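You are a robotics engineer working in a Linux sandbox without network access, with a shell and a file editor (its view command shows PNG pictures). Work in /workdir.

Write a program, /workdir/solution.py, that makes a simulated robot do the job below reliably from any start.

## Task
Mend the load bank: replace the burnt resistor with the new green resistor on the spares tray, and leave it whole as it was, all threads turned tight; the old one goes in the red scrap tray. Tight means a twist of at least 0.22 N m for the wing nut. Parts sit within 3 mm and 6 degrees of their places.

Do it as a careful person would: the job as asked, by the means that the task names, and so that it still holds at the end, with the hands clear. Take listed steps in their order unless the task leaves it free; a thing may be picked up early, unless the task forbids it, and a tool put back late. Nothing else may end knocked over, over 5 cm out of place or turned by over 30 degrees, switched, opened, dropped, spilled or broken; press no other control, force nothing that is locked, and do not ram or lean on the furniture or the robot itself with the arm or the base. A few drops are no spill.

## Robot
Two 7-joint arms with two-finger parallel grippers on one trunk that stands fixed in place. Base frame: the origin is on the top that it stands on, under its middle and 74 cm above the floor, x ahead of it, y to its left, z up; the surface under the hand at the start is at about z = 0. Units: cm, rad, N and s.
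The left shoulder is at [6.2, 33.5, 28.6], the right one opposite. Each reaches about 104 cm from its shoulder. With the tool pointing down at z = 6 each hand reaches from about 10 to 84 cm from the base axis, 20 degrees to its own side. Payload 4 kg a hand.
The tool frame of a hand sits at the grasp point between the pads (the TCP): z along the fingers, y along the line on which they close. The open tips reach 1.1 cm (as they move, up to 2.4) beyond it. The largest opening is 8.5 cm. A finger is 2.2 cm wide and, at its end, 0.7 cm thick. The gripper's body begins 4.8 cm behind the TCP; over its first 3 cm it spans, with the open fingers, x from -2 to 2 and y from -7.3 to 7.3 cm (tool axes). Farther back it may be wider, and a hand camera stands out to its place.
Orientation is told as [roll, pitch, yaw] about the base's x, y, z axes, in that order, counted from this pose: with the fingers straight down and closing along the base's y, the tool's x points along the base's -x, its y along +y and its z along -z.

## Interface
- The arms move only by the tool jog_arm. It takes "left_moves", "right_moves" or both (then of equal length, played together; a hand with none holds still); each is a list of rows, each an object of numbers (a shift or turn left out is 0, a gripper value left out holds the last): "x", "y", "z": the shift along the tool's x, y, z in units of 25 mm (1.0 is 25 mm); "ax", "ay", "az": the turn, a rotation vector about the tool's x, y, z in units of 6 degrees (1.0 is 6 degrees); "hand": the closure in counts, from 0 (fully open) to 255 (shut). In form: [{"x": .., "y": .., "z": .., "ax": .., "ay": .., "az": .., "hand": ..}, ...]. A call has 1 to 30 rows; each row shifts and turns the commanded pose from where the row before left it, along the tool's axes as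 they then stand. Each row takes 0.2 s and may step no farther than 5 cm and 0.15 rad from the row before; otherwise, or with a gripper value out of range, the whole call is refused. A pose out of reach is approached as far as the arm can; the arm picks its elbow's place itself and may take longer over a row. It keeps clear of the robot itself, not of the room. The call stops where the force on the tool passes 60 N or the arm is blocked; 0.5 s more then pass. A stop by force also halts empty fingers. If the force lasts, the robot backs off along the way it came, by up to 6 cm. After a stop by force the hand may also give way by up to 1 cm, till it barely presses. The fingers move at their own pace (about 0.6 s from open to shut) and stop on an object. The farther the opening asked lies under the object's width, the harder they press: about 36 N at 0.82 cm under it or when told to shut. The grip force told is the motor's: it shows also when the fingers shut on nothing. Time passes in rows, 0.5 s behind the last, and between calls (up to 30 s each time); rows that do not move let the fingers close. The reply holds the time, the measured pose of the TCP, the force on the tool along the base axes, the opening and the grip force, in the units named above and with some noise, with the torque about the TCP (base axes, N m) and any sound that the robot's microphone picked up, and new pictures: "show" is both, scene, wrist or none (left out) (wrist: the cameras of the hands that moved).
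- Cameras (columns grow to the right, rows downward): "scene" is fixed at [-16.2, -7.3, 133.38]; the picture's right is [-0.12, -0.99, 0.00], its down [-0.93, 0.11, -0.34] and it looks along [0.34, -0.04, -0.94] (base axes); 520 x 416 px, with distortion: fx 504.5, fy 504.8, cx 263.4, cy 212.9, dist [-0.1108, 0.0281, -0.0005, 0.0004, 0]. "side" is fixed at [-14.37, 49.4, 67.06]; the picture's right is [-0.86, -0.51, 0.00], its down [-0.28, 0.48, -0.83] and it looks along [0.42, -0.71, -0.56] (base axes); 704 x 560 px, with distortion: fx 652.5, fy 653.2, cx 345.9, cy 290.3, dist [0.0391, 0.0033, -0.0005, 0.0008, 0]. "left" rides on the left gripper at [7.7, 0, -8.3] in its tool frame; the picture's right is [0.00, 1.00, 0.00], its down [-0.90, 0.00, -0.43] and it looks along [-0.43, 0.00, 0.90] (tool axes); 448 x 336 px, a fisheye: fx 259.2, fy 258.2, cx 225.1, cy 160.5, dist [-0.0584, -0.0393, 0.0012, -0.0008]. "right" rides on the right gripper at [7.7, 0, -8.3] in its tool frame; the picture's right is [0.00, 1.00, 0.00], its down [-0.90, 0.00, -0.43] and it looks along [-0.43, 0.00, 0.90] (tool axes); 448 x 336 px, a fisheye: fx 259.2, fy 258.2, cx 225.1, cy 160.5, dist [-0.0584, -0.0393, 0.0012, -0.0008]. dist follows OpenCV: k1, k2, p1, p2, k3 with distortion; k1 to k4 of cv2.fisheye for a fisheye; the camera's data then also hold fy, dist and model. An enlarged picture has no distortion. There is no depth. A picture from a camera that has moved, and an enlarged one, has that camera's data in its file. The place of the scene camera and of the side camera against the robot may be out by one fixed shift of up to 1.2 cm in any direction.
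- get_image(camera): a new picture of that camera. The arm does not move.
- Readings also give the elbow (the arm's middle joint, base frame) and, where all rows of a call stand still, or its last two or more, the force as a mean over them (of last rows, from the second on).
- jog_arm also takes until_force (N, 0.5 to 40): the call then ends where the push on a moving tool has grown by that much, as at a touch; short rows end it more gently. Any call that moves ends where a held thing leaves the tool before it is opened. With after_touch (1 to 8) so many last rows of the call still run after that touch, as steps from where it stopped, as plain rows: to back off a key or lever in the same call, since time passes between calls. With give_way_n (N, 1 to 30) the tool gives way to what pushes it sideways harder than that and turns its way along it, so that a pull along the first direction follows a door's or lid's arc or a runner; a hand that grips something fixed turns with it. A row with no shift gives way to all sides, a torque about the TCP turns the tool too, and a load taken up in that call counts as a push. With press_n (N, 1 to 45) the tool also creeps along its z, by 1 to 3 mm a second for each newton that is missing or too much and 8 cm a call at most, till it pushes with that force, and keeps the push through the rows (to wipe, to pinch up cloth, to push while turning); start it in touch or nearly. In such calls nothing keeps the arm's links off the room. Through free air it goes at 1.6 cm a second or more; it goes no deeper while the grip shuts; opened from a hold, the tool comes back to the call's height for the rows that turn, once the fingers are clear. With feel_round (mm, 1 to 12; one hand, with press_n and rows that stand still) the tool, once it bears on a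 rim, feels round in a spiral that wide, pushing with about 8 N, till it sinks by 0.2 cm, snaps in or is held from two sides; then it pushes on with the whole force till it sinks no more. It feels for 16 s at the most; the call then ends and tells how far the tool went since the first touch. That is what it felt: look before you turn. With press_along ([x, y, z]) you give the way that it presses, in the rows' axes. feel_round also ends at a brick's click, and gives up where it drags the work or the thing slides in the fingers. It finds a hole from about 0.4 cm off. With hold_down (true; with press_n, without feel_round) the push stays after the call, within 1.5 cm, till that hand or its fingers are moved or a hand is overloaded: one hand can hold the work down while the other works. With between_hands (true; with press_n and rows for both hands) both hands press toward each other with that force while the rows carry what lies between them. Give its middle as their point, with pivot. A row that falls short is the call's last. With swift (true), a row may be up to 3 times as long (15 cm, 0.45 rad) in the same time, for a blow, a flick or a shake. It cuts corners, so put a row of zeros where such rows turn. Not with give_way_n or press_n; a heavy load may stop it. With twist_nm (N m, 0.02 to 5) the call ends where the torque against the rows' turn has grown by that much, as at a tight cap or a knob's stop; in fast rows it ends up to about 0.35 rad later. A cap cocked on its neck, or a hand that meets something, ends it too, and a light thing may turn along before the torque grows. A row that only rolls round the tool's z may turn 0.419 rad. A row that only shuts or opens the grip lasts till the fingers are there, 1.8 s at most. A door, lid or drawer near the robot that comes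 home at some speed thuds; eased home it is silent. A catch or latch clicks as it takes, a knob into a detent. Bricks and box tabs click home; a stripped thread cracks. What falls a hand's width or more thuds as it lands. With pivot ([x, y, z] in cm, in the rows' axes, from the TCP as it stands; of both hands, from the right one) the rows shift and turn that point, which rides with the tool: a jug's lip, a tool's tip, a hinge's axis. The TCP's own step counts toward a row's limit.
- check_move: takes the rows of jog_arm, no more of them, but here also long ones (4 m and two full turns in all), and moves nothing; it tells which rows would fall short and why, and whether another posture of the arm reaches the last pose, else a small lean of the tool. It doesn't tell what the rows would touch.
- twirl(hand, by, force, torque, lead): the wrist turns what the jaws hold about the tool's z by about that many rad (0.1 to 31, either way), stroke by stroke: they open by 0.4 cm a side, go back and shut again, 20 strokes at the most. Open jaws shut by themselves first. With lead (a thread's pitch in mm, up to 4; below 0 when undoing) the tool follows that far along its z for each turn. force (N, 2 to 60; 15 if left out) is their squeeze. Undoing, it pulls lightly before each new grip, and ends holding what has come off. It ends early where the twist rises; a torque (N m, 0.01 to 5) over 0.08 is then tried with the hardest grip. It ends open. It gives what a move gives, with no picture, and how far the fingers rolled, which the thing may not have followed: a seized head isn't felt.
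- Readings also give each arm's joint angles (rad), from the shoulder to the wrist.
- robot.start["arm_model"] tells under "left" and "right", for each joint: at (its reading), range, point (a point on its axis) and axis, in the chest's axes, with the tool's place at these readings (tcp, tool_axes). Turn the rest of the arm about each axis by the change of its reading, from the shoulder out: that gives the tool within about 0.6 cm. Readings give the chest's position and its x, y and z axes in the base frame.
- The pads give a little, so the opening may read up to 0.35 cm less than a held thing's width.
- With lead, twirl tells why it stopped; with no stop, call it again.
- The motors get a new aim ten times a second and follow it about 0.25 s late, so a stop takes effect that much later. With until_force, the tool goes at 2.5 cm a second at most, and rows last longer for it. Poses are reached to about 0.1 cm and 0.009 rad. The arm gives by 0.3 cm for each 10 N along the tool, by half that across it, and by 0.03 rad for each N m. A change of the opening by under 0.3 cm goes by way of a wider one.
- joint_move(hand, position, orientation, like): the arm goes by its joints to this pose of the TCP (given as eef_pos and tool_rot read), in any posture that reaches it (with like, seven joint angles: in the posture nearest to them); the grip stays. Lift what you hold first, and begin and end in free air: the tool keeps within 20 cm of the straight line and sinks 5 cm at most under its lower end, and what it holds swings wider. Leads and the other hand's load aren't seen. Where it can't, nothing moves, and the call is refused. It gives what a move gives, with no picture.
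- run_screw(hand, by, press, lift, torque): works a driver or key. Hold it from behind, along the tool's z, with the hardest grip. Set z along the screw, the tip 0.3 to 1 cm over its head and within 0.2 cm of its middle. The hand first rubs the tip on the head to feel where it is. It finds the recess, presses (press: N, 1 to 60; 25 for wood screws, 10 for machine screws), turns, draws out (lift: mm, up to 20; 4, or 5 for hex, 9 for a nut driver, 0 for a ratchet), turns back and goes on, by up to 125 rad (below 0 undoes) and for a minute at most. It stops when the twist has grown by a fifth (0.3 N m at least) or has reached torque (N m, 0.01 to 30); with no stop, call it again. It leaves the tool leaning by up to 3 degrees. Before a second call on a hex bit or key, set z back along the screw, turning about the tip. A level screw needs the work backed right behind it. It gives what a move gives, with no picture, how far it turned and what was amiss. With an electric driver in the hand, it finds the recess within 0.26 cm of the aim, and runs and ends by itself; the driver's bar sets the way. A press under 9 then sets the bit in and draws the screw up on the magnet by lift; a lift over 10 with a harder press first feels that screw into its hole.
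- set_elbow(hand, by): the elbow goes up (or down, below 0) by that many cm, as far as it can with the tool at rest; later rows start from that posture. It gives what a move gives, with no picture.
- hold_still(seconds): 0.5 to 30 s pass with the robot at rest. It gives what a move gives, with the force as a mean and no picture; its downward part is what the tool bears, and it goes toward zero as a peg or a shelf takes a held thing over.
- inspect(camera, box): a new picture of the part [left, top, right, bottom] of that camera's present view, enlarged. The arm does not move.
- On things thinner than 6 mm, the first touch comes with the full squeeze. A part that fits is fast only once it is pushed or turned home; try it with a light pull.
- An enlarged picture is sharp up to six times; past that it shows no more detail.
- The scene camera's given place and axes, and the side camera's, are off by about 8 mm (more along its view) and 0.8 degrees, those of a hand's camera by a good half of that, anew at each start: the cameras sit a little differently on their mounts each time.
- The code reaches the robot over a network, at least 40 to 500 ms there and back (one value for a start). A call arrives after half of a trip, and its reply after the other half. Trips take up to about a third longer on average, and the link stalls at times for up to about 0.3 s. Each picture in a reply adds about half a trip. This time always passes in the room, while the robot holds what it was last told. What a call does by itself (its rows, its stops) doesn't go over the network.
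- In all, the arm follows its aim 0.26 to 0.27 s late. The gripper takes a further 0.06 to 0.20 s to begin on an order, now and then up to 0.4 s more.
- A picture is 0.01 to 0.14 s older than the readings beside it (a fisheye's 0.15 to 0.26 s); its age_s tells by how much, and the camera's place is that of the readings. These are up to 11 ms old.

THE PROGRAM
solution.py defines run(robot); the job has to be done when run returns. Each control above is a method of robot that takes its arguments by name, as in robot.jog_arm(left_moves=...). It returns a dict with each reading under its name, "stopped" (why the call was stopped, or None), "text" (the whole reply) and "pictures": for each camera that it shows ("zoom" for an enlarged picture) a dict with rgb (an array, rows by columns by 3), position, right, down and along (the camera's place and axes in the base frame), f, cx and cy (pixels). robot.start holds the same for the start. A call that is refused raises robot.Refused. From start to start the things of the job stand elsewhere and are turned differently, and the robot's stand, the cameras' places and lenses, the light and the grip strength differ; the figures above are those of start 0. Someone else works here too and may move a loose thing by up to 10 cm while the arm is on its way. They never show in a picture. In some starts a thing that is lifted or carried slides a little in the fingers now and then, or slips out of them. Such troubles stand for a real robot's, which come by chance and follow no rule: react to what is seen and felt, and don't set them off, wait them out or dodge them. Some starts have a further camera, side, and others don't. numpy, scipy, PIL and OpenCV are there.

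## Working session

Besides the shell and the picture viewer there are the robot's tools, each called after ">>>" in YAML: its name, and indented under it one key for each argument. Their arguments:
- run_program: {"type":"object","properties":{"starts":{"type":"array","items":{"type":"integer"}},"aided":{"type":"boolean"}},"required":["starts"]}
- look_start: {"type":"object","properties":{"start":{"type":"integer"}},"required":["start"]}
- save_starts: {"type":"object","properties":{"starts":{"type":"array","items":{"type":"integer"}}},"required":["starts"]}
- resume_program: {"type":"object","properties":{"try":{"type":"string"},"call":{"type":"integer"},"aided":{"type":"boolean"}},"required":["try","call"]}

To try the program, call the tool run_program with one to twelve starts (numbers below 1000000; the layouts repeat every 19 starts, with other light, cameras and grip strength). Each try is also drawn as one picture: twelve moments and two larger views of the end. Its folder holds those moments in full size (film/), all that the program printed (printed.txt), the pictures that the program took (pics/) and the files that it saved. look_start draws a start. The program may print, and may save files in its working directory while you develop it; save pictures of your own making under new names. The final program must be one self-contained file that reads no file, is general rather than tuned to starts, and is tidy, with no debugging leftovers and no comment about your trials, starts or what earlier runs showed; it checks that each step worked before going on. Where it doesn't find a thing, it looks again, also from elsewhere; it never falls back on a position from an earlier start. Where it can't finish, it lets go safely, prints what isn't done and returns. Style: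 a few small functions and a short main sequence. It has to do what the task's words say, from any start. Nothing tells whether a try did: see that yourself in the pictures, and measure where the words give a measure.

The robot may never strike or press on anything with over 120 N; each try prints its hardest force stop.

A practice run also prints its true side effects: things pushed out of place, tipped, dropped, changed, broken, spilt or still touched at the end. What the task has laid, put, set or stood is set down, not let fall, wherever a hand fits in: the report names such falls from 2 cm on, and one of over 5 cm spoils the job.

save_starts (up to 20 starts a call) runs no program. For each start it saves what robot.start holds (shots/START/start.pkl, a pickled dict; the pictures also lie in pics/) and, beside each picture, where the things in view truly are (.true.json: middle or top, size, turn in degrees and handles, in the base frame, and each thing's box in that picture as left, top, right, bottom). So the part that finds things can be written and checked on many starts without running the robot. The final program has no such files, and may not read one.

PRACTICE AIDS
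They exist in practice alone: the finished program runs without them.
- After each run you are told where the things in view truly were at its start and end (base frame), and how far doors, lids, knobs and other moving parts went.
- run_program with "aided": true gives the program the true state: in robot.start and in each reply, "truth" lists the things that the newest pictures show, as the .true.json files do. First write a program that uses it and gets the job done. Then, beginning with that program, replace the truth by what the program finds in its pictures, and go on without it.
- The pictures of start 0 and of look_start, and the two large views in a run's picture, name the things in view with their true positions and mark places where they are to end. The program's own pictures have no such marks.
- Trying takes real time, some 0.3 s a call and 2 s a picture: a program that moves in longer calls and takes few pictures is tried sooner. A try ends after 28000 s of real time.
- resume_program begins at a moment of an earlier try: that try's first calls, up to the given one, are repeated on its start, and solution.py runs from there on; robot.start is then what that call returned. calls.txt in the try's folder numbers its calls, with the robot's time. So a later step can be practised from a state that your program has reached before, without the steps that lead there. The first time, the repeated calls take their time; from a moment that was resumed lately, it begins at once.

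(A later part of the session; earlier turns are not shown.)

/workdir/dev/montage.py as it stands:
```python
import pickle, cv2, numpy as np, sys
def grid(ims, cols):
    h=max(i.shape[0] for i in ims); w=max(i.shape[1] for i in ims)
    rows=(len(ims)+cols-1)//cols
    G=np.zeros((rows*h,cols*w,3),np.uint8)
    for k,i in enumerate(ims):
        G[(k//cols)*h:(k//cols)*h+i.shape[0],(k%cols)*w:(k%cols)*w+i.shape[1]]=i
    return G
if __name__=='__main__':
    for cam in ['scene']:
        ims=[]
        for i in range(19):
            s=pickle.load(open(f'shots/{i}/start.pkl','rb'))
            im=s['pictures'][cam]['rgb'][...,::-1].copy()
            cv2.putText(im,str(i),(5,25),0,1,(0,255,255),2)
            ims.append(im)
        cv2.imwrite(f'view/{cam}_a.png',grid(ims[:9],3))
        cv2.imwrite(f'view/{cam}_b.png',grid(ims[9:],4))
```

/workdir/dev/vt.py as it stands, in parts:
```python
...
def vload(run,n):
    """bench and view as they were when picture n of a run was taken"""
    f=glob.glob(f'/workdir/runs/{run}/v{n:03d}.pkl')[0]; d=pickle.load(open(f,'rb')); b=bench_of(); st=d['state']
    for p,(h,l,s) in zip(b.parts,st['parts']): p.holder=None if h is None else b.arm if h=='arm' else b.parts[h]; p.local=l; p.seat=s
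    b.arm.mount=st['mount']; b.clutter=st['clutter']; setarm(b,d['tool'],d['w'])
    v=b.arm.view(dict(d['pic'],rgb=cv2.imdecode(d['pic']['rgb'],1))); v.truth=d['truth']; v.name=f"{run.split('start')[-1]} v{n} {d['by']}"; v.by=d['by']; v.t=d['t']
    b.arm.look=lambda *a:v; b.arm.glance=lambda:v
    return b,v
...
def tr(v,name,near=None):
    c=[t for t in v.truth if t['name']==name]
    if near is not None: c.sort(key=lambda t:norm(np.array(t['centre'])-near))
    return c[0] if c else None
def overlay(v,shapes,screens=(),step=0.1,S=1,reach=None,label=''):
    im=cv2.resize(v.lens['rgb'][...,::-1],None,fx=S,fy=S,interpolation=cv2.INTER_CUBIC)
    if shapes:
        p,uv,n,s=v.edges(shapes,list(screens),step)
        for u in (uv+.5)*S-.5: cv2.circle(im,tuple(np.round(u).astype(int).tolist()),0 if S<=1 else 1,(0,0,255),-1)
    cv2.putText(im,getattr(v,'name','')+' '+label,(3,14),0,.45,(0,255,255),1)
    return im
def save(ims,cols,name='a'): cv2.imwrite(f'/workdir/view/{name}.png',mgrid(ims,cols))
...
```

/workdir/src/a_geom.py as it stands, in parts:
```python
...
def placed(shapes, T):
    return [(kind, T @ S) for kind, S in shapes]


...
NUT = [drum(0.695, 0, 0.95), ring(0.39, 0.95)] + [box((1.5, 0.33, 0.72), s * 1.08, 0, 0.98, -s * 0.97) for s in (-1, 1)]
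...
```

```bash
cd /workdir; cat > dev/lg.sh <<'E'
sed -E 's/ +/ /g; s/\[ /[/g; s/ \]/]/g; s/t\[-?0\. -?0\.\]//g; s/-0\. /0 /g; s/0\. /0 /g;s/-?0\.\]/0]/g; s/([ [-])0\./\1./g' "$@" | cut -c1-${W:-200}
E
chmod +x dev/lg.sh; dev/lg.sh runs/014_start18/log.txt | head -120
```

```text
0.0 > survey 
 fit vNone guess_bank n8 seen .62 d [-.01 .07 0] y-.8 
 fit vNone guess_bank n8 seen .19 d [-.21 .12 0] y4.0 
 fit vNone guess_bank n8 seen .29 d [.21 -.36 0] y-1.9 
 10.9 ljog20 [29.94 49.93 35.02] y180.0 t[-.1 .1] F=[-.1 -.4 .4] Mz=-.02 w=8.51 
 19.9 rjog30 [18.83 -17.13 33.05] y51.3 t[.2 -.1] F=[.4 -.9 .9] Mz=0.03 w=8.51 
 fit v1 recognise n36 seen .67 d [0 -.04 0] y-.4 
 fit v1 recognise n36 seen .51 d [0 .23 0] y-3.2 
19.9 = examine load bank -> True at [19.6 -16.87 0] y65.8  d [.54 -.57 0] y-.4  cpu 7.0
 28.9 rjog4 [22.26 -13.94 35.93] y49.9 t[-.4 .2] F=[.2 -.5 0] Mz=0.0 w=8.51 
 33.4 rjog14 [24.24 -11.48 27.11] y-42.0 t[.6 0] F=[.3 .5 .1] Mz=0.03 w=8.51 
 38.0 rjog14 [17.01 -19.95 23.94] y49.7 t[-.3 -.3] F=[0 -.1 -.6] Mz=0.03 w=8.51 
 42.5 rjog14 [23.84 -11.38 26.91] y141.8 t[-.1 .2] F=[-.5 .6 .2] Mz=0.02 w=8.51 
 fit v9 survey n36 seen .72 d [.34 .28 0] y0.1 
 fit v9 survey n36 seen .72 d [0 0 0] y-.0 
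 fit v9 survey n4 seen .15 d [-.07 -.01 0] y-.0 
 fit v9 survey n4 seen .74 d [-.02 -.02 0] y-.0 
 fit v9 guess_bank n8 seen .65 d [-.03 .06 0] y2.1 
 fit v9 guess_bank n8 seen .25 d [-.09 -.18 0] y-.2 
 fit v9 guess_bank n8 seen .32 d [.27 -.35 0] y-2.6 
 fit v9 guess_bank n8 seen .72 d [-.01 .05 0] y-1.6 
 fit v9 guess_bank n8 seen .27 d [.11 -.01 0] y-1.5 
 fit v9 guess_bank n8 seen .23 d [-.16 -.09 0] y0.1 
42.5 > seek scrap tray
 67.3 rjog3 [23.88 -11.45 33.14] y141.8 t[-.1 .2] F=[-.3 .1 .8] Mz=0.01 w=8.51 
 70.1 rjog10 [19.57 8.81 32.8] y72.1 t[.3 -.1] F=[.5 -.2 -.8] Mz=0.01 w=8.51 
 fit v10 recognise n4 seen .59 d [.12 .12 0] y0.8 
 fit v10 recognise n4 seen .59 d [.18 -.07 0] y0.7 
70.1 = examine scrap tray -> True at [18.84 8.09 0] y-61.3  d [.33 -.87 0] y3.4  cpu 3.9
70.1 = seek scrap tray -> None at [18.84 8.09 0] y-61.3  d cpu 9.1
70.1 > seek new resistor
 79.5 rjog8 [29.7 -14.67 33.17] y37.3 t[-.2 -.3] F=[-.4 .2 .4] Mz=0.0 w=8.51 
 81.5 rjog6 [30.77 -31.94 32.74] y2.9 t[.2 .3] F=[.4 1.6 -.2] Mz=0.02 w=8.51 
 fit v12 recognise n2 seen .94 d [0 -.02 0] y0.0 
 fit v12 recognise n2 seen .44 d [-.06 .09 0] y0.0 
 fit v12 recognise n2 seen .85 d [0 0 0] y-.7 
81.5 = examine new resistor -> True at [30.15 -32.16 0] y-3.2  d [-.32 -.34 0] y-3.2  cpu 2.6
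81.5 = seek new resistor -> None at [30.15 -32.16 0] y-3.2  d cpu 5.0
81.5 > set_aside wing nut
81.5 > grasp wing nut
 86.6 rjog1 [30.77 -31.95 32.73] y3.0 t[.2 .4] F=[-.3 .1 -.6] Mz=-.01 w=4.6 
86.6 = choose_grip wing nut -> [0 0 2.6] y180.0  at [17.77 -20.28 15.5] y-114.1  d [0 0 0] y-.0  local [4.2 0 15.5] y0.0  cpu .0
 89.2 rjog9 [17.57 -20.23 23.12] y66.1 t[0 -.3] F=[.4 0 -.2] Mz=0.02 w=4.65 
 fit v14 recognise n36 seen .82 d [-.02 .03 0] y-.1 
 fit v14 recognise n36 seen .82 d [.01 -.22 0] y2.5 
89.2 = examine load bank -> True at [19.52 -16.43 0] y-114.1  d [-.02 .03 0] y-.1  cpu 2.6
 fit v15 sight_nut n4 seen .85 d [-.01 0 0] y-.1 
89.2 = sight_nut wing nut -> True at [17.8 -20.27 15.5] y-114.2  d [0 0 0] y-.1  local [4.2 0 15.5] y-.1  cpu .9
 97.6 rjog11 {'until_force': 4.0} [17.9 -20.35 18.] y65.7 t[-.1 0] F=[.5 -.6 -.3] Mz=-.02 w=4.6 
 98.8 settle 1.2s miss [-.02 .03 .02] F=[-.6 -.3 .8]
 100.2 rjog1 [17.68 -20.21 18.14] y65.7  F=[-3.7 2.5 -.1] Mz=-.01 w=1.41 
100.2 = close_on wing nut -> True at [17.8 -20.27 15.5] y-114.2  d [0 0 0] y0.0  local [0 -.13 -2.64] y-179.9  cpu .0
100.2 > unscrew wing nut
 102.8 rjog9 [17.78 -20.21 18.14] y138.1 t[.1 -.1] F=[-1.6 5.2 -.3] Mz=-.02 w=1.41 
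 104.6 rjog1 [17.78 -20.21 18.13] y138.4 t[.1 -.1] F=[.6 .3 .7] Mz=-.02 w=4.58 
 108.0 rjog9 [17.77 -20.32 18.09] y-42.4 t[0 .4] F=[.7 0 -.3] Mz=0.0 w=4.58 
 fit v16 recognise n36 seen .73 d [.02 -.01 0] y-.1 
 fit v16 recognise n36 seen .67 d [-.01 -.26 0] y2.0 
108.0 = examine load bank -> True at [19.42 -16.45 0] y-114.3  d [.05 -.09 0] y-.1  cpu 2.6
 fit v17 sight_nut n4 seen .82 d [.02 0 -.01] y-.5 
108.0 = sight_nut wing nut -> True at [17.69 -20.27 15.52] y-42.4  d [0 0 0] y-.5  local [4.2 0 15.52] y71.9  cpu .7
 113.3 settle .0s miss [-.01 0 .05] F=[-.4 .7 -.1]
 114.7 rjog1 [17.74 -20.21 18.19] y-42.1 t[-.1 -.4] F=[1.3 2.4 .4] Mz=0.03 w=1.41 
114.7 = close_on wing nut -> True at [17.69 -20.27 15.52] y-42.4  d [0 0 0] y-.0  local [.02 -.1 -2.67] y-.3 t[-.2 .3] cpu .0
 120.1 rjog23 [17.69 -20.15 18.22] y137.4 t[0 .2] F=[2.2 5.4 1.2] Mz=0.07 w=1.41 
 121.8 rjog1 [17.69 -20.15 18.22] y137.4 t[-.1 .1] F=[-.1 -.2 .1] Mz=0.01 w=4.56 
 125.3 rjog9 [17.66 -20.41 18.17] y-42.6 t[.3 .7] F=[0 -.3 -.2] Mz=0.01 w=4.56 
 fit v18 recognise n36 seen .73 d [-.01 0 0] y0.0 
 fit v18 recognise n36 seen .63 d [-.04 -.2 0] y1.6 
125.3 = examine load bank -> True at [19.42 -16.44 0] y-114.2  d [-.01 0 0] y0.0  cpu 2.3
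 fit v19 sight_nut n4 seen .81 d [-.03 .01 -.01] y-2.3 
125.3 = sight_nut wing nut -> True at [17.69 -20.27 15.57] y134.8  d [0 0 0] y-2.3  local [4.2 0 15.57] y-111.0  cpu .7
 130.2 settle .0s miss [0 .02 .03] F=[-.1 -.9 .1]
 131.8 rjog1 [17.74 -20.21 18.2] y-45.2 t[0 -.4] F=[1.2 3.1 .5] Mz=-.03 w=1.43 
131.8 = close_on wing nut -> True at [17.69 -20.27 15.57] y134.8  d [0 0 0] y-.0  local [.02 -.08 -2.63] y180.0 t[-.2 .3] cpu .0
 137.2 rjog23 [17.7 -20.17 18.25] y137.3 t[-.4 .2] F=[1.3 4.7 1.1] Mz=-.03 w=1.43 
 139.1 rjog1 [17.7 -20.17 18.24] y137.4 t[-.4 .2] F=[.1 1.4 .2] Mz=0.0 w=4.6 
 142.4 rjog9 [17.52 -20.46 18.18] y-42.7 t[.1 .5] F=[-.6 .2 -.5] Mz=-.02 w=4.6 
 fit v20 recognise n36 seen .73 d [-.01 .01 0] y-.0 
 fit v20 recognise n36 seen .62 d [.03 -.14 0] y1.4 
142.4 = examine load bank -> True at [19.44 -16.43 0] y-114.3  d [-.01 .01 0] y-.0  cpu 2.5
 fit v21 sight_nut n4 seen .82 d [.01 -.01 -.02] y-2.7 
142.4 = sight_nut wing nut -> True at [17.71 -20.26 15.62] y-45.5  d [0 0 0] y-2.7  local [4.2 0 15.62] y68.8  cpu .7
 151.3 settle 3.8s miss [.02 -.02 0] F=[-.1 -.5 .4]
 152.8 rjog1 [17.8 -20.27 18.26] y-45.4 t[-.3 0] F=[2.8 -.2 .4] Mz=0.02 w=1.43 
152.8 = close_on wing nut -> True at [17.71 -20.26 15.62] y-45.5  d [0 0 0] y-.0  local [-.08 -.06 -2.64] y-.1 t[.2 .2] cpu .0
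 158.1 rjog23 [17.64 -20.13 18.31] y137.1 t[0 -.2] F=[4. 1.4 2.2] Mz=-.03 w=1.43 
 159.9 rjog1 [17.64 -20.13 18.31] y137.2 t[.1 -.1] F=[.3 -.1 -.3] Mz=0.0 w=4.62 
 163.3 rjog9 [17.54 -20.31 18.28] y-43.1 t[.4 -.2] F=[-.8 -.6 -.6] Mz=-.04 w=4.62 
 fit v22 recognise n36 seen .74 d [-.04 -.04 0] y0.0 
 fit v22 recognise n36 seen .64 d [0 -.18 0] y1.3 
163.3 = examine load bank -> True at [19.42 -16.46 0] y-114.3  d [.04 0 0] y0.0  cpu 2.2
 fit v23 sight_nut n4 seen .81 d [0 .01 -.02] y-2.3 
163.3 = sight_nut wing nut -> True at [17.69 -20.29 15.67] y134.7  d [0 0 0] y-2.3  local [4.2 0 15.67] y-111.0  cpu .7
 168.2 settle .0s miss [-.01 .05 -.01] F=[.8 -.5 0]
 169.6 rjog1 [17.72 -20.21 18.26] y-45.1 t[0 -.2] F=[2.6 .8 -.8] Mz=-.01 w=1.39 
169.6 = close_on wing nut -> True at [17.69 -20.29 15.67] y134.7  d [0 0 0] y-.0  local [.04 -.08 -2.59] y179.8 t[-.1 .1] cpu .0
 175.0 rjog23 [17.71 -20.19 18.31] y137.6 t[0 .3] F=[-.3 7.3 .3] Mz=-.01 w=1.39 
 176.8 rjog1 [17.71 -20.2 18.31] y137.7 t[-.1 .2] F=[-.4 -1. 1.4] Mz=0.03 w=4.59 
 180.2 rjog9 [17.71 -20.42 18.3] y-42.8 t[0 .8] F=[0 .4 .4] Mz=0.02 w=4.59 
 fit v24 recognise n36 seen .71 d [.02 0 0] y-.0 
 fit v24 recognise n36 seen .63 d [.03 -.18 0] y2.9 
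180.2 = examine load bank -> True at [19.41 -16.48 0] y-114.3  d [.02 0 0] y-.0  cpu 2.4
 fit v25 sight_nut n4 seen .82 d [.01 -.01 -.02] y-3.3 
180.2 = sight_nut wing nut -> True at [17.68 -20.31 15.72] y-46.0  d [0 0 0] y-3.3  local [4.2 0 15.72] y68.4  cpu .7
 185.3 settle .0s miss [-.04 .03 -.02] F=[.1 .1 0]
 186.7 rjog1 [17.71 -20.22 18.28] y-45.5 t[.1 -.3] F=[1.2 2.2 .2] Mz=0.04 w=1.43 
186.7 = close_on wing nut -> True at [17.68 -20.31 15.72] y-46.0  d [0 0 0] y0.0  local [.05 -.09 -2.56] y-.5 t[-.3 .2] cpu .0
 192.1 rjog23 [17.72 -20.25 18.32] y137.3 t[-.4 -.1] F=[3.1 5.4 .8] Mz=0.0 w=1.43 
 193.9 rjog1 [17.72 -20.25 18.31] y137.3 t[-.4 -.1] F=[.6 .3 -.4] Mz=-.01 w=4.62 
 197.3 rjog9 [17.66 -20.45 18.27] y-42.6 t[-.4 .3] F=[.2 0 -.3] Mz=0.0 w=4.62 
 fit v26 recognise n36 seen .74 d [0 .04 0] y-.1 
 fit v26 recognise n36 seen .62 d [-.04 -.14 0] y1.3 
197.3 = examine load bank -> True at [19.45 -16.5 0] y-114.4  d [0 .04 0] y-.1  cpu 2.4
 fit v27 sight_nut n4 seen .85 d [.01 .01 -.03] y-2.6 
197.3 = sight_nut wing nut -> True at [17.72 -20.33 15.77] y134.2  d [0 0 0] y-2.6  local [4.2 0 15.77] y-111.4  cpu .7
 202.3 settle .0s miss [-.06 -.01 .04] F=[.3 .1 .3]
 203.6 rjog1 [17.74 -20.3 18.43] y-45.7 t[0 -.3] F=[1.6 1.9 -.3] Mz=0.01 w=1.41 
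203.6 = close_on wing nut -> True at [17.72 -20.33 15.77] y134.2  d [0 0 0] y-.0  local [.01 -.04 -2.66] y179.9 t[-.2 .2] cpu .0
 209.0 rjog23 [17.72 -20.21 18.47] y137.3 t[.2 .1] F=[-1.8 4.3 2.5] Mz=-.02 w=1.41 
```

```bash
cd /workdir && dev/lg.sh runs/014_start18/log.txt | grep -v "fit v.*recognise" | tail -62 | head -48; tail -1 runs/014_start*/log.txt; grep -E "^[0-9.]+ > (set_aside|scrap|install|retighten|unscrew|tighten|mount|park|seek)" runs/014_start12/log.txt | tr '\n' ';'
```

```text
 280.9 rjog9 [17.59 -20.48 18.54] y-43.0 t[.3 .5] F=[-.1 1. .1] Mz=0.04 w=4.62 
280.9 = examine load bank -> True at [19.44 -16.56 0] y-114.6  d [.01 -.03 0] y0.3  cpu 2.3
 fit v37 sight_nut n4 seen .82 d [.01 -.03 -.03] y-3.4 
280.9 = sight_nut wing nut -> True at [17.69 -20.38 16.03] y-45.7  d [0 0 0] y-3.4  local [4.2 0 16.03] y68.8  cpu .7
 285.9 settle .0s miss [0 .03 0] F=[0 -.2 -.2]
 287.3 rjog1 [17.71 -20.32 18.64] y-45.3  F=[1.3 .2 .2] Mz=0.02 w=1.4 
287.3 = close_on wing nut -> True at [17.69 -20.38 16.03] y-45.7  d [0 0 0] y-.0  local [.03 -.06 -2.61] y-.4  cpu .0
 292.6 rjog23 [17.71 -20.32 18.7] y136.9 t[-.2 -.4] F=[2.5 5.6 .8] Mz=-.02 w=1.4 
 294.2 rjog1 [17.71 -20.32 18.69] y137.0 t[-.2 -.4] F=[-1.1 -.6 -.8] Mz=-.02 w=4.61 
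 297.6 rjog9 [17.64 -20.52 18.63] y-43.1 t[.1 -.1] F=[.6 .1 -.2] Mz=0.02 w=4.61 
297.6 = examine load bank -> True at [19.45 -16.59 0] y-114.5  d [.02 .03 0] y0.0  cpu 2.4
 fit v39 sight_nut n4 seen .85 d [.02 0 -.04] y-1.8 
297.6 = sight_nut wing nut -> True at [17.71 -20.41 16.08] y134.7  d [0 0 0] y-1.8  local [4.2 0 16.08] y-110.8  cpu .7
 302.6 settle .0s miss [-.06 0 -.06] F=[1.3 .6 .2]
 304.0 rjog1 [17.75 -20.36 18.65] y-45.1 t[-.3 -.1] F=[1.9 2.7 -.1] Mz=-.01 w=1.42 
304.0 = close_on wing nut -> True at [17.71 -20.41 16.08] y134.7  d [0 0 0] y0.0  local [0 -.08 -2.57] y179.7 t[.2 .3] cpu .0
 309.4 rjog23 [17.7 -20.33 18.69] y137.3 t[.5 .1] F=[1.1 3.2 .9] Mz=0.0 w=1.42 
 311.1 rjog5 {'until_force': 4.0} [17.64 -20.34 19.05] y137.4 t[.4 -.1] F=[2. 2.7 .3] Mz=0.0 w=1.42 stopped in row 4 (right hand): the force on the tool changed by as much as was asked; the 
 313.6 rjog1 [17.57 -20.46 18.71] y137.0 t[.8 .6] F=[.2 1.1 -.1] Mz=-.02 w=4.59 
 317.1 rjog9 [17.6 -20.45 18.68] y-43.2 t[.5 .4] F=[.1 .3 -.1] Mz=0.0 w=4.59 
317.1 = examine load bank -> True at [19.44 -16.61 0] y-114.8  d [.02 0 0] y-.3  cpu 2.4
 fit v41 sight_nut n4 seen .84 d [0 -.01 -.02] y-1.7 
317.1 = sight_nut wing nut -> True at [17.68 -20.42 16.1] y-45.2  d [0 0 0] y-1.7  local [4.2 0 16.1] y69.6  cpu .8
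 322.1 settle .0s miss [0 .03 -.03] F=[.5 .4 -.1]
 323.5 rjog1 [17.73 -20.37 18.67] y-44.8 t[.1 -.1] F=[1.3 1.7 -.1] Mz=0.05 w=1.42 
323.5 = close_on wing nut -> True at [17.68 -20.42 16.1] y-45.2  d [0 0 0] y-.0  local [.01 -.07 -2.57] y-.4 t[-.2 0] cpu .0
 329.1 rjog23 [17.56 -20.56 18.74] y137.1 t[-.1 .2] F=[-2.4 -1.4 .4] Mz=-.03 w=1.3 
 330.9 rjog5 {'until_force': 4.0} [17.54 -20.55 19.54] y137.0 t[-.1 .2] F=[-.4 -.2 -.2] Mz=-.01 w=1.3 
330.9 > lift wing nut
 332.6 rjog5 {'until_force': 7} [17.53 -20.53 22.01] y137.0 t[-.1 .2] F=[.3 .1 -.9] Mz=-.03 w=1.3 
 fit v42 sight_held n4 seen .53 d [-.08 .02 0] y-1.9 t[.5 .1]
332.6 = sight_held wing nut -> None at [17.64 -20.56 19.44] y134.7 t[-.5 .3] d [-.1 .01 0] y-1.9 t[.5 .1] local [-.09 -.05 -2.57] y-2.4 t[.3 .1] cpu .3
332.6 > park wing nut
 342.6 rjog15 [31.61 -19.62 22.09] y27.6 t[0 -.2] F=[-.7 -.2 .6] Mz=-.01 w=1.3 
 fit v44 sight_held n4 seen .35 d [-.05 .13 .01] y-1.8 t[-.8 .2]
Traceback (most recent call last):
 File "solution.py", line 1100, in run
 try: _run(robot)
 ~~~~^^^^^^^
 File "solution.py", line 1031, in run
 set_aside(bench, part)
 ~~~~~~~~~^^^^^^^^^^^^^
 File "solution.py", line 1090, in g
 r=f(bench,*a,**k)
 File "solution.py", line 998, in set_aside
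 park(bench, part)
 ~~~~^^^^^^^^^^^^^
 File "solution.py", line 1090, in g
43.2 > seek scrap tray;76.7 > seek new resistor;86.4 > set_aside wing nut;110.1 > unscrew wing nut;347.4 > park wing nut;386.5 > set_aside wing nut;405.0 > unscrew wing nut;666.9 > park wing nut;698.8 > set_aside clamp bar;719.6 > park clamp bar;751.5 > set_aside ceramic bush;774.2 > park ceramic bush;807.2 > scrap burnt resistor;860.8 > install new resistor;891.6 > mount new resistor;931.8 > install ceramic bush;962.6 > mount ceramic bush;991.7 > install clamp bar;1024.5 > mount clamp bar;1112.4 > install wing nut;1143.7 > mount wing nut;1158.2 > tighten wing nut;1816.5 > install wing nut;1847.4 > mount wing nut;1872.5 > tighten wing nut;2239.0 > retighten wing nut;2255.8 > tighten wing nut;tail: option used in invalid context -- 1
```

View /workdir/runs/014_start18/film.png

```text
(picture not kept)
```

```bash
cd /workdir && cat > /tmp/l.py <<'E'
import sys; sys.path.insert(0,'/workdir/dev')
from vt import *
ims=[]
for n in range(39,45):
    b,v=vload('014_start18',n); t=tr(v,'load bank base'); print(n,v.t,v.by,t and (t['centre'],t['yaw'],t['tilt']),[(t['centre'],t['yaw'],t['tilt']) for t in v.truth if t['name']=='wing nut'])
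    ims.append(overlay(v,placed(NUT,b.nuts[0].pose) if n in(42,44) else []))
save(ims,3)
E
OMP_NUM_THREADS=1 python3 /tmp/l.py; tail -22 runs/014_start18/calls.txt | cut -c1-220; for s in 0 1 11 12 15 18; do tail -n1 runs/014_start$s/log.txt; done
```

```text
39 297.6 sight_nut ([19.5, -16.5, 8.4], -114.0, 0) [([21.2, -12.7, 16.4], -114.0, 0), ([17.7, -20.3, 17.0], 135.0, 0)]
40 317.1 examine ([19.5, -16.5, 8.4], -115.0, 0) [([21.2, -12.7, 16.4], -115.0, 0), ([17.7, -20.3, 17.0], -45.0, 0)]
41 317.1 sight_nut ([19.5, -16.5, 8.4], -115.0, 0) [([21.2, -12.7, 16.4], -115.0, 0), ([17.7, -20.3, 17.0], -45.0, 0)]
42 332.6 sight_held ([13.9, -22.8, 8.4], 32.0, 0) [([10.4, -25.0, 16.4], 32.0, 0), ([17.5, -20.5, 20.3], 117.0, 0)]
43 342.6 is_free ([13.9, -22.8, 8.4], 32.0, 0) [([10.4, -25.0, 16.4], 32.0, 0), ([31.6, -19.6, 20.4], 7.0, 1)]
44 342.6 sight_held ([13.9, -22.8, 8.4], 32.0, 0) [([10.4, -25.0, 16.4], 32.0, 0), ([31.6, -19.6, 20.4], 7.0, 1)]
117 294.2 s jog_arm
118 297.6 s jog_arm
119 297.9 s inspect
120 300.7 s inspect
121 302.6 s jog_arm
122 304.0 s jog_arm
123 309.4 s jog_arm
124 311.1 s jog_arm
125 312.2 s jog_arm
126 313.6 s jog_arm
127 317.1 s jog_arm
128 317.4 s inspect
129 320.2 s inspect
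130 322.1 s jog_arm
131 323.5 s jog_arm
132 329.1 s jog_arm
133 330.9 s jog_arm
134 332.6 s jog_arm
135 333.0 s inspect
136 342.6 s jog_arm
137 342.9 s get_image
138 343.4 s inspect
END 74.0 real 181 cpu 41
END 74.9 real 165 cpu 41
END 49.0 real 122 cpu 26
END 2280.9 real 5707 cpu 263
END 727.7 real 1657 cpu 219
END 342.6 real 790 cpu 96
```

View /workdir/view/a.png

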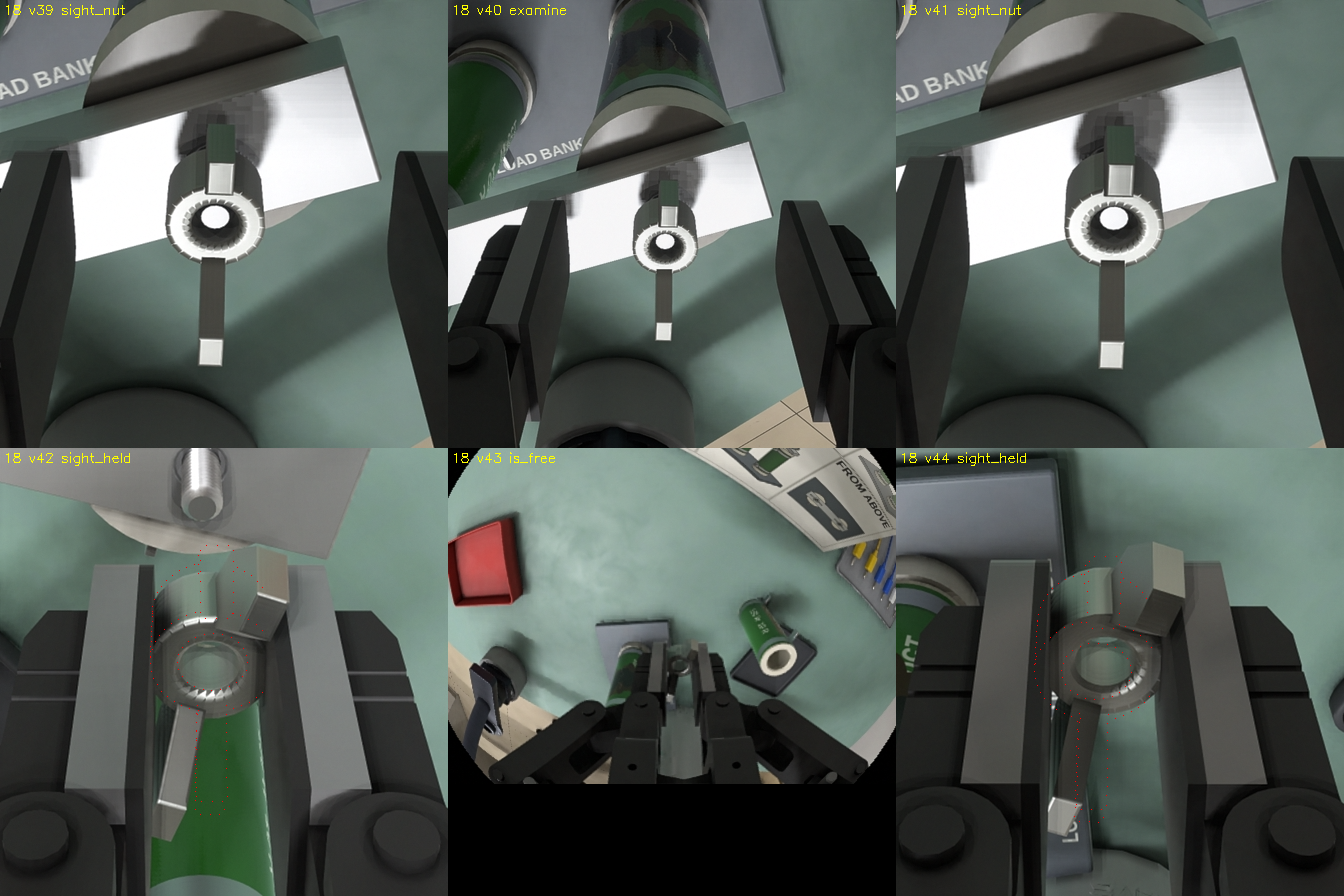

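```bash
cd /workdir && for s in 12 15; do echo == $s; dev/lg.sh runs/014_start$s/log.txt | grep -B1 -A1 "rjog5 {'until_force': 4.0}" | grep -v "^--" | head -14 | cut -c1-130; done; echo; dev/lg.sh runs/014_start12/log.txt | awk '$1+0>=1143.7 && $1+0<1817 || /twist /' | grep -E "twist|> |lower|until" | cut -c1-150 | head -90
```

```text
== 12
 341.8 rjog23 [57.92 -58.96 18.8] y63.6  F=[2.4 -5.3 1.] Mz=0.01 w=1.4 
 344.6 rjog5 {'until_force': 4.0} [57.81 -58.91 19.56] y63.4 t[.4 -.4] F=[-.4 -.5 -.6] Mz=-.01 w=1.4 
344.6 > lift wing nut
 640.6 rjog23 [49.42 -59.81 18.73] y58.8 t[-.2 0] F=[4.8 -3.2 .8] Mz=0.01 w=1.4 
 642.5 rjog5 {'until_force': 4.0} [49.4 -59.81 18.93] y58.7 t[.1 -.1] F=[3.9 -2.2 0] Mz=0.03 w=1.4 stopped in row 4 (right hand): 
 645.9 rjog1 [49.43 -59.85 18.74] y58.9  F=[.2 1. .7] Mz=0.0 w=4.6 
 662.9 rjog23 [49.37 -59.86 18.8] y58.4 t[-.3 .2] F=[4.7 -2.1 .3] Mz=-.01 w=1.4 
 664.9 rjog5 {'until_force': 4.0} [49.19 -59.76 19.67] y58.3 t[-.1 .1] F=[-.5 .4 -1.2] Mz=0.03 w=1.4 
664.9 > lift wing nut
 900.2 rjog3 [57.79 -59.03 29.99] y-38.9 t[-12.1 9.6] F=[.1 -.4 -1.6] Mz=0.03 w=3.86 
 902.4 rjog5 {'until_force': 4.0} [57.84 -58.99 27.74] y-38.9 t[-12.6 9.9] F=[.4 -.9 -1.7] Mz=-.03 w=3.86 
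 905.2 settle 2.8s miss [.01 -.03 0] F=[.2 -.5 -2.7]
 970.8 rjog3 [57.66 -58.96 22.02] y-40.0 t[-.6 -.7] F=[.3 -.3 -.6] Mz=0.0 w=4.25 
 972.8 rjog5 {'until_force': 4.0} [57.9 -59.17 19.67] y-40.0 t[-.6 -.7] F=[.2 .8 -.2] Mz=0.01 w=4.25 
== 15
 379.6 rjog23 [14.11 -11.02 18.7] y160.3 t[.3 .1] F=[-.3 -.1 6.1] Mz=0.02 w=1.38 
 381.4 rjog5 {'until_force': 4.0} [14.11 -11.06 19.38] y160.0 t[.3 0] F=[.5 -.1 .5] Mz=-.01 w=1.38 
381.4 > lift wing nut
 633.8 rjog23 [13.03 -2.72 18.68] y167.0 t[.2 -.1] F=[-2.8 .8 2.8] Mz=0.05 w=1.39 
 635.6 rjog5 {'until_force': 4.0} [13.04 -2.7 19.56] y166.7 t[.1 .1] F=[.4 .2 -.7] Mz=0.01 w=1.39 
635.6 > lift wing nut

 1143.7 rjog39 {'until_force': 7} [56.8 -47.39 22.07] y-16.2 t[.3 .1] F=[-.2 -.7 0] Mz=0.01 w=1.37 
1143.7 = sight_held wing nut -> None at [56.81 -47.35 19.43] y-16.2 t[-.1 -.1] d [-.02 .08 -.02] y-.1 t[0 -.1] local [.01 .05 -2.64] y-.1 t[-.3 -.3] c
1143.7 > mount wing nut
1146.4 = examine load bank -> True at [53.64 -59.42 0] y4.5  d [.04 -.01 0] y0.2  cpu 2.3
1146.4 = sight_held wing nut -> None at [55.35 -55.02 19.39] y-27.1 t[-.3 -.1] d [-.01 -.03 -.01] y0.1 t[.2 -.1] local [0 .02 -2.65] y0.0 t[-.1 -.3] c
 1154.0 rjog5 {'until_force': 4.0} [57.84 -59.12 19.74] y-26.5 t[.3 .6] F=[1. -.2 .6] Mz=0.01 w=1.37 
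 1158.2 rjog11 {'until_force': 4.0} [57.76 -59.08 18.68] y-26.5 t[.2 .4] F=[-1.3 -.2 .1] Mz=-.01 w=1.37 stopped in row 9 (right hand): the force on th
1158.2 = lower wing nut -> True at [57.76 -59.08 16.03] y-26.5 t[0 .1] d [-.05 -.1 -3.22] y0.1 t[-.4 .3] local [0 .02 -2.65] y0.0 t[-.1 -.3] cpu .0
1158.2 > tighten wing nut
 1161.6 rjog12 {'twist_nm': .2} [57.92 -59.03 18.67] y-116.7 t[.2 .1] F=[4.1 2.2 .5] Mz=0.01 w=1.37 
1167.1 = examine load bank -> True at [53.58 -59.43 0] y4.6  d [-.07 -.01 0] y0.0  cpu 2.2
1167.1 = sight_nut wing nut -> True at [57.76 -59.1 16.07] y-116.5  d [0 0 0] y0.1  local [4.2 0 16.07] y-121.1  cpu .7
1174.4 = close_on wing nut -> True at [57.76 -59.1 16.07] y-116.5  d [0 0 0] y-.0  local [-.08 .11 -2.58] y-179.8 t[-.1 -.2] cpu .0
 1180.0 rjog23 {'twist_nm': .2} [57.85 -59.2 18.61] y-116.6 t[-.2 -.2] F=[5.8 -3.7 -.2] Mz=0.01 w=1.38 
1186.1 = examine load bank -> True at [53.58 -59.41 0] y4.6  d [.01 .02 0] y0.0  cpu 2.0
1186.1 = sight_nut wing nut -> True at [57.77 -59.07 16.02] y66.0  d [0 0 0] y2.5  local [4.2 0 16.02] y61.4  cpu .6
1193.1 = close_on wing nut -> True at [57.77 -59.07 16.02] y66.0  d [0 0 0] y-.0  local [-.04 .12 -2.61] y-.0 t[0 -.3] cpu .0
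 1198.7 rjog23 {'twist_nm': .2} [57.88 -59.12 18.6] y-116.5 t[.1 -.2] F=[3.1 -1.4 -.2] Mz=0.03 w=1.4 
1204.8 = examine load bank -> True at [53.59 -59.4 0] y4.7  d [.01 .01 0] y0.1  cpu 2.2
1204.8 = sight_nut wing nut -> True at [57.78 -59.06 15.97] y-114.7  d [0 0 0] y1.7  local [4.2 0 15.97] y-119.4  cpu .7
1212.1 = close_on wing nut -> True at [57.78 -59.06 15.97] y-114.7  d [0 0 0] y-.0  local [-.06 .09 -2.56] y-179.8 t[.4 -.5] cpu .0
 1217.7 rjog23 {'twist_nm': .2} [57.87 -59.12 18.48] y-116.3 t[.4 .2] F=[5.1 -1.7 .9] Mz=0.03 w=1.4 
1223.8 = examine load bank -> True at [53.59 -59.38 0] y4.9  d [0 .02 0] y0.2  cpu 1.6
1223.8 = sight_nut wing nut -> True at [57.78 -59.02 15.92] y65.8  d [0 0 0] y1.7  local [4.2 0 15.92] y60.9  cpu .7
1230.5 = close_on wing nut -> True at [57.78 -59.02 15.92] y65.8  d [0 0 0] y-.0  local [.01 .11 -2.69] y0.1 t[.1 -.2] cpu .0
 1236.1 rjog23 {'twist_nm': .2} [57.87 -59. 18.55] y-116.8 t[-.3 .4] F=[6. -2.6 -.4] Mz=0.02 w=1.4 
1242.2 = examine load bank -> True at [53.57 -59.38 0] y5.0  d [-.02 0 0] y0.1  cpu 2.2
1242.2 = sight_nut wing nut -> True at [57.76 -59.01 15.87] y-115.0  d [0 0 0] y1.6  local [4.2 0 15.87] y-120.0  cpu .8
1249.7 = close_on wing nut -> True at [57.76 -59.01 15.87] y-115.0  d [0 0 0] y0.0  local [-.08 .1 -2.67] y180.0  cpu .0
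 1255.4 rjog23 {'twist_nm': .2} [57.84 -59.05 18.48] y-116.8 t[-.5 .2] F=[7.5 -2.1 1.2] Mz=0.04 w=1.39 
1261.5 = examine load bank -> True at [53.6 -59.33 0] y5.1  d [.03 .04 0] y0.1  cpu 2.4
1261.5 = sight_nut wing nut -> True at [57.78 -58.96 15.82] y65.3  d [0 0 0] y1.9  local [4.2 0 15.82] y60.2  cpu .6
1270.3 = close_on wing nut -> True at [57.78 -58.96 15.82] y65.3  d [0 0 0] y-.0  local [0 .11 -2.63] y0.1 t[-.4 -.1] cpu .0
 1275.9 rjog23 {'twist_nm': .2} [57.86 -59.02 18.4] y-116.4 t[-.6 -.7] F=[7.9 -2.1 -.4] Mz=0.05 w=1.4 
1282.0 = examine load bank -> True at [53.59 -59.35 0] y5.2  d [-.01 -.01 0] y0.1  cpu 2.1
1282.0 = sight_nut wing nut -> True at [57.77 -58.97 15.77] y-114.2  d [0 0 0] y2.0  local [4.2 0 15.77] y-119.4  cpu .8
1289.3 = close_on wing nut -> True at [57.77 -58.97 15.77] y-114.2  d [0 0 0] y0.0  local [.13 .09 -2.7] y-179.9 t[.2 -.1] cpu .0
 1294.9 rjog23 {'twist_nm': .2} [57.94 -58.81 18.4] y-116.6 t[0 .2] F=[7.2 -4.1 .3] Mz=0.05 w=1.4 
1300.9 = examine load bank -> True at [53.61 -59.31 0] y5.4  d [.02 .04 0] y0.2  cpu 2.1
1300.9 = sight_nut wing nut -> True at [57.79 -58.92 15.72] y65.2  d [0 0 0] y1.6  local [4.2 0 15.72] y59.9  cpu .6
1310.7 = close_on wing nut -> True at [57.79 -58.92 15.72] y65.2  d [0 0 0] y-.0  local [-.06 .1 -2.55] y0.3 t[-.3 -.3] cpu .0
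 1316.3 rjog23 {'twist_nm': .2} [57.84 -59.05 18.23] y-116.6 t[-.1 -.7] F=[4.2 -1.2 -.5] Mz=0.0 w=1.42 
1322.5 = examine load bank -> True at [53.62 -59.32 0] y5.4  d [.01 -.01 0] y0.0  cpu 2.3
1322.5 = sight_nut wing nut -> True at [57.81 -58.92 15.67] y-114.5  d [0 0 0] y1.8  local [4.2 0 15.67] y-119.9  cpu .7
1330.0 = close_on wing nut -> True at [57.81 -58.92 15.67] y-114.5  d [0 0 0] y0.0  local [-.03 .08 -2.65] y180.0 t[-.2 -.4] cpu .0
 1335.6 rjog23 {'twist_nm': .2} [57.87 -59. 18.26] y-116.8 t[.1 -.6] F=[5.9 -.7 -.6] Mz=0.02 w=1.39 
1341.8 = examine load bank -> True at [53.6 -59.3 0] y5.3  d [-.03 .01 0] y-.1  cpu 2.2
1341.8 = sight_nut wing nut -> True at [57.78 -58.91 15.62] y64.3  d [0 0 0] y1.2  local [4.2 0 15.62] y59.0  cpu .6
1350.4 = close_on wing nut -> True at [57.78 -58.91 15.62] y64.3  d [0 0 0] y0.0  local [.01 .07 -2.56] y-.2 t[-.2 .2] cpu .0
 1356.0 rjog23 {'twist_nm': .2} [57.87 -58.9 18.14] y-116.3 t[-.6 -.1] F=[8.1 -1.6 -.6] Mz=0.0 w=1.41 
1362.4 = examine load bank -> True at [53.61 -59.28 0] y5.6  d [.02 .02 0] y0.2  cpu 2.0
1362.4 = sight_nut wing nut -> True at [57.79 -58.87 15.57] y-114.7  d [0 0 0] y1.5  local [4.2 0 15.57] y-120.3  cpu .6
1369.5 = close_on wing nut -> True at [57.79 -58.87 15.57] y-114.7  d [0 0 0] y0.0  local [-.04 .11 -2.54] y179.9 t[-.2 -.3] cpu .0
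 1375.0 rjog23 {'twist_nm': .2} [57.85 -58.94 18.07] y-116.3 t[-.2 -.5] F=[9. -1.9 1.2] Mz=0.03 w=1.39 
1381.3 = examine load bank -> True at [53.61 -59.24 0] y5.6  d [0 .04 0] y0.0  cpu 2.1
1381.3 = sight_nut wing nut -> True at [57.79 -58.83 15.52] y65.5  d [0 0 0] y1.9  local [4.2 0 15.52] y59.9  cpu .7
1388.6 = close_on wing nut -> True at [57.79 -58.83 15.52] y65.5  d [0 0 0] y-.0  local [.04 .12 -2.66] y0.3 t[.1 .2] cpu .0
 1395.2 rjog23 {'twist_nm': .2} [57.81 -58.68 18.16] y-78.1 t[-.6 .3] F=[.8 .7 .2] Mz=-.08 w=1.29 stopped in row 19 (right hand): the torque grew by t
 twist .003 wound -51.8
 twist .065 wound -54.1
 twist .080 wound -56.8
 twist .075 wound -59.7
 twist .065 wound -62.7
 twist .105 wound -65.2
 twist .093 wound -68.3
 twist .070 wound -71.1
 twist .077 wound -73.8
 twist .080 wound -77.1
 twist .083 wound -79.6
 twist .110 wound -82.8
 twist .085 wound -85.4
 twist .090 wound -88.4
 twist .105 wound -91.1
 twist .105 wound -93.8
 twist .125 wound -97.0
 twist .117 wound -99.8
 twist .138 wound -102.4
 twist .125 wound -105.6
 twist .133 wound -108.4
 twist .145 wound -111.1
 twist .155 wound -113.8
 twist .152 wound -116.9
 twist .147 wound -119.5
 twist .160 wound -122.8
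 twist .130 wound -125.7
1591.7 = examine load bank -> True at [53.59 -59.16 0] y5.8  d [-.01 .08 0] y0.2  cpu 1.6
1591.7 = sight_nut wing nut -> True at [57.76 -58.74 15.5] y-131.1  d [0 0 0] y23.0  local [4.2 0 15.5] y-137.0  cpu .7
1600.4 = close_on wing nut -> True at [57.76 -58.74 15.5] y-131.1  d [0 0 0] y-.0  local [-.02 .13 -2.63] y-179.8 t[-.1 -.1] cpu .0
 1602.6 rjog21 {'twist_nm': .2} [57.77 -58.82 18.1] y26.1 t[-.2 .2] F=[-.4 -.5 .2] Mz=-.16 w=1.31 stopped in row 5 (right hand): the torque grew by th
 twist -.065 wound 52.6
```

```bash
cd /workdir && dev/lg.sh runs/014_start12/log.txt > /tmp/a.txt; awk '/^ 1602.6/{f=1} f' /tmp/a.txt | grep -E "^ twist|> |stopped|sight_nut w" | sed -E 's/ twist (.*) wound (.*)/\1@\2/; s/stopped.*//; s/ at \[.*local/ /' | cut -c1-110 | awk '/@/{printf "%s ",$0; next}{print "\n"$0}' | grep -v '^$' | cut -c1-700 | grep -v "^2[01].*sight_nut\|^19.*sight_nut"; grep -n "nut\b.*tight\|tight" runs/007_start12/log.txt | head -24 | dev/lg.sh | cut -c1-140
```

```text
 1602.6 rjog21 {'twist_nm': .2} [57.77 -58.82 18.1] y26.1 t[-.2 .2] F=[-.4 -.5 .2] Mz=-.16 w=1.31 
-.065@52.6 .100@50.5 .142@47.6 .147@44.9 .190@41.9 .167@39.5 .178@36.6 .165@33.5 .145@30.7 .163@27.9 .190@25.1 .200@22.1 .198@19.4 .220@16.5 .220@13.6 .247@11.0 .242@8.0 .200@5.2 .218@2.4 .270@-.7 .257@-3.4 .263@-6.2 .280@-9.2 .260@-11.9 .292@-14.6 .270@-17.6 .280@-20.3 .297@-23.4 .283@-26.1 .357@-28.9 
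1816.5 > install wing nut
1816.5 > grasp wing nut
1817.7 = choose_grip wing nut -> [0 0 2.6] y180.0  at [47.65 -71.55 0] y136.9  d [0 0 0] y0.0  cpu .0
1820.1 = examine wing nut -> True at [47.62 -71.54 0] y136.9  d [.04 .01 0] y0.1  cpu .7
1837.6 = close_on wing nut -> True  [.02 .01 -2.55] y179.7 t[.4 -.3] cpu .0
1837.6 > lift wing nut
1847.4 = sight_held wing nut -> None  [.05 -.04 -2.56] y179.6 t[.3 -.2] cpu .3
1847.4 > mount wing nut
1850.7 = examine load bank -> True at [53.43 -59.33 0] y4.4  d [-.17 -.15 0] y-1.5  cpu 1.6
1850.7 = sight_held wing nut -> None  [.02 -.03 -2.57] y179.6 t[.7 -.1] cpu .3
 1864.1 rjog12 {'until_force': 4.0} [49.26 -59.64 19.17] y-33.2 t[-.8 .3] F=[-.6 -.4 0] Mz=0.01 w=1.4 
1864.1 = lower wing nut -> True  [.02 -.03 -2.57] y179.6 t[.7 -.1] cpu .0
 1872.5 rjog11 {'until_force': 4.0} [49.21 -59.61 18.64] y-33.2 t[-.2 .5] F=[-.9 -.3 .8] Mz=0.01 w=1.4 
1872.5 = lower wing nut -> True  [.02 -.03 -2.57] y179.6 t[.7 -.1] cpu .0
1872.5 > tighten wing nut
1881.5 = examine load bank -> True at [53.47 -59.32 0] y4.2  d [.04 .01 0] y-.2  cpu 1.2
1881.5 = sight_nut wing nut -> True  [-4.2 0 16.08] y54.2  cpu .4
1887.6 = close_on wing nut -> True  [-.01 .08 -2.6] y-.3 t[.1 -.3] cpu .0
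1899.3 = examine load bank -> True at [53.42 -59.33 0] y4.9  d [-.05 -.01 0] y0.6  cpu 1.3
1899.3 = sight_nut wing nut -> True  [-4.2 0 16.03] y-126.0  cpu .4
1905.5 = close_on wing nut -> True  [-.05 .07 -2.62] y179.9 t[.1 -.4] cpu .0
1917.3 = examine load bank -> True at [53.47 -59.34 0] y4.2  d [.05 -.01 0] y-.7  cpu 1.3
1924.7 = close_on wing nut -> True  [.03 .06 -2.56] y0.2 t[-.1 -.1] cpu .0
1936.5 = examine load bank -> True at [53.42 -59.34 0] y4.4  d [-.05 0 0] y0.3  cpu 1.5
1942.9 = close_on wing nut -> True  [-.02 .07 -2.62] y-179.9 t[-.1 .1] cpu .0
1954.1 = examine load bank -> True at [53.45 -59.36 0] y3.9  d [.03 -.02 0] y-.5  cpu 1.4
1960.4 = close_on wing nut -> True  [.02 .04 -2.62] y0.3 t[-.2 0] cpu .0
1971.8 = examine load bank -> True at [53.38 -59.37 0] y4.4  d [-.07 0 0] y0.5  cpu 1.4
1978.1 = close_on wing nut -> True  [-.03 .09 -2.62] y180.0 t[-.1 -.2] cpu .0
1989.7 = examine load bank -> True at [53.37 -59.38 0] y4.4  d [-.01 -.01 0] y-.0  cpu 1.6
1996.1 = close_on wing nut -> True  [-.01 .08 -2.6] y-.1 t[.1 0] cpu .0
2008.3 = examine load bank -> True at [53.37 -59.34 0] y4.3  d [.01 .03 0] y-.1  cpu 1.5
2016.0 = close_on wing nut -> True  [-.03 .09 -2.61] y179.7 t[-.1 0] cpu .0
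2027.8 = examine load bank -> True at [53.39 -59.37 0] y4.0  d [.01 -.03 0] y-.3  cpu 1.4
2034.1 = close_on wing nut -> True  [.03 .08 -2.59] y0.1 t[-.2 0] cpu .0
2045.9 = examine load bank -> True at [53.36 -59.36 0] y4.1  d [-.03 .02 0] y0.1  cpu 1.4
2053.4 = close_on wing nut -> True  [.05 .11 -2.62] y-180.0 t[-.3 -.1] cpu .0
2065.0 = examine load bank -> True at [53.37 -59.41 0] y3.5  d [.01 -.05 0] y-.6  cpu 1.4
2074.0 = close_on wing nut -> True  [-.01 .09 -2.56] y0.4 t[-.2 -.4] cpu .0
2085.8 = examine load bank -> True at [53.38 -59.38 0] y3.4  d [.01 .02 0] y-.1  cpu 1.4
2092.0 = close_on wing nut -> True  [0 .08 -2.62] y-179.9 t[-.1 0] cpu .0
 2096.1 rjog23 {'twist_nm': .2} [49.1 -59.57 18.07] y-50.8 t[-.2 -.3] F=[.5 1.7 .2] Mz=-.11 w=1.33 
-.028@-19.1 .080@-21.5 .088@-24.1 .092@-27.0 .115@-29.6 .125@-32.5 .143@-35.6 .148@-38.2 .168@-41.2 .130@-44.1 .160@-46.7 .175@-49.7 .250@-52.3 .215@-55.3 .245@-57.9 .247@-60.8 .300@-63.8 .275@-66.5 .330@-69.3 .352@-72.0 
2239.0 > retighten wing nut
2239.0 > grasp wing nut
2240.2 = choose_grip wing nut -> [0 0 2.6] y180.0   [4.2 0 15.5] y118.6  cpu .0
2242.8 = examine load bank -> True at [53.23 -59.34 0] y2.7  d [-.14 .05 0] y-.7  cpu 2.8
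2242.8 = sight_nut wing nut -> True  [4.2 0 15.5] y144.2  cpu .7
2255.8 = close_on wing nut -> True  [-.04 -.01 -2.58] y180.0 t[-.2 0] cpu .0
2255.8 > tighten wing nut
 2258.0 rjog11 {'twist_nm': .2} [57.52 -59.12 18.07] y-54.8 t[0 -.3] F=[1.1 .3 .7] Mz=0.01 w=1.32 
.015@-27.9 .300@-29.8 .393@-32.4 
```

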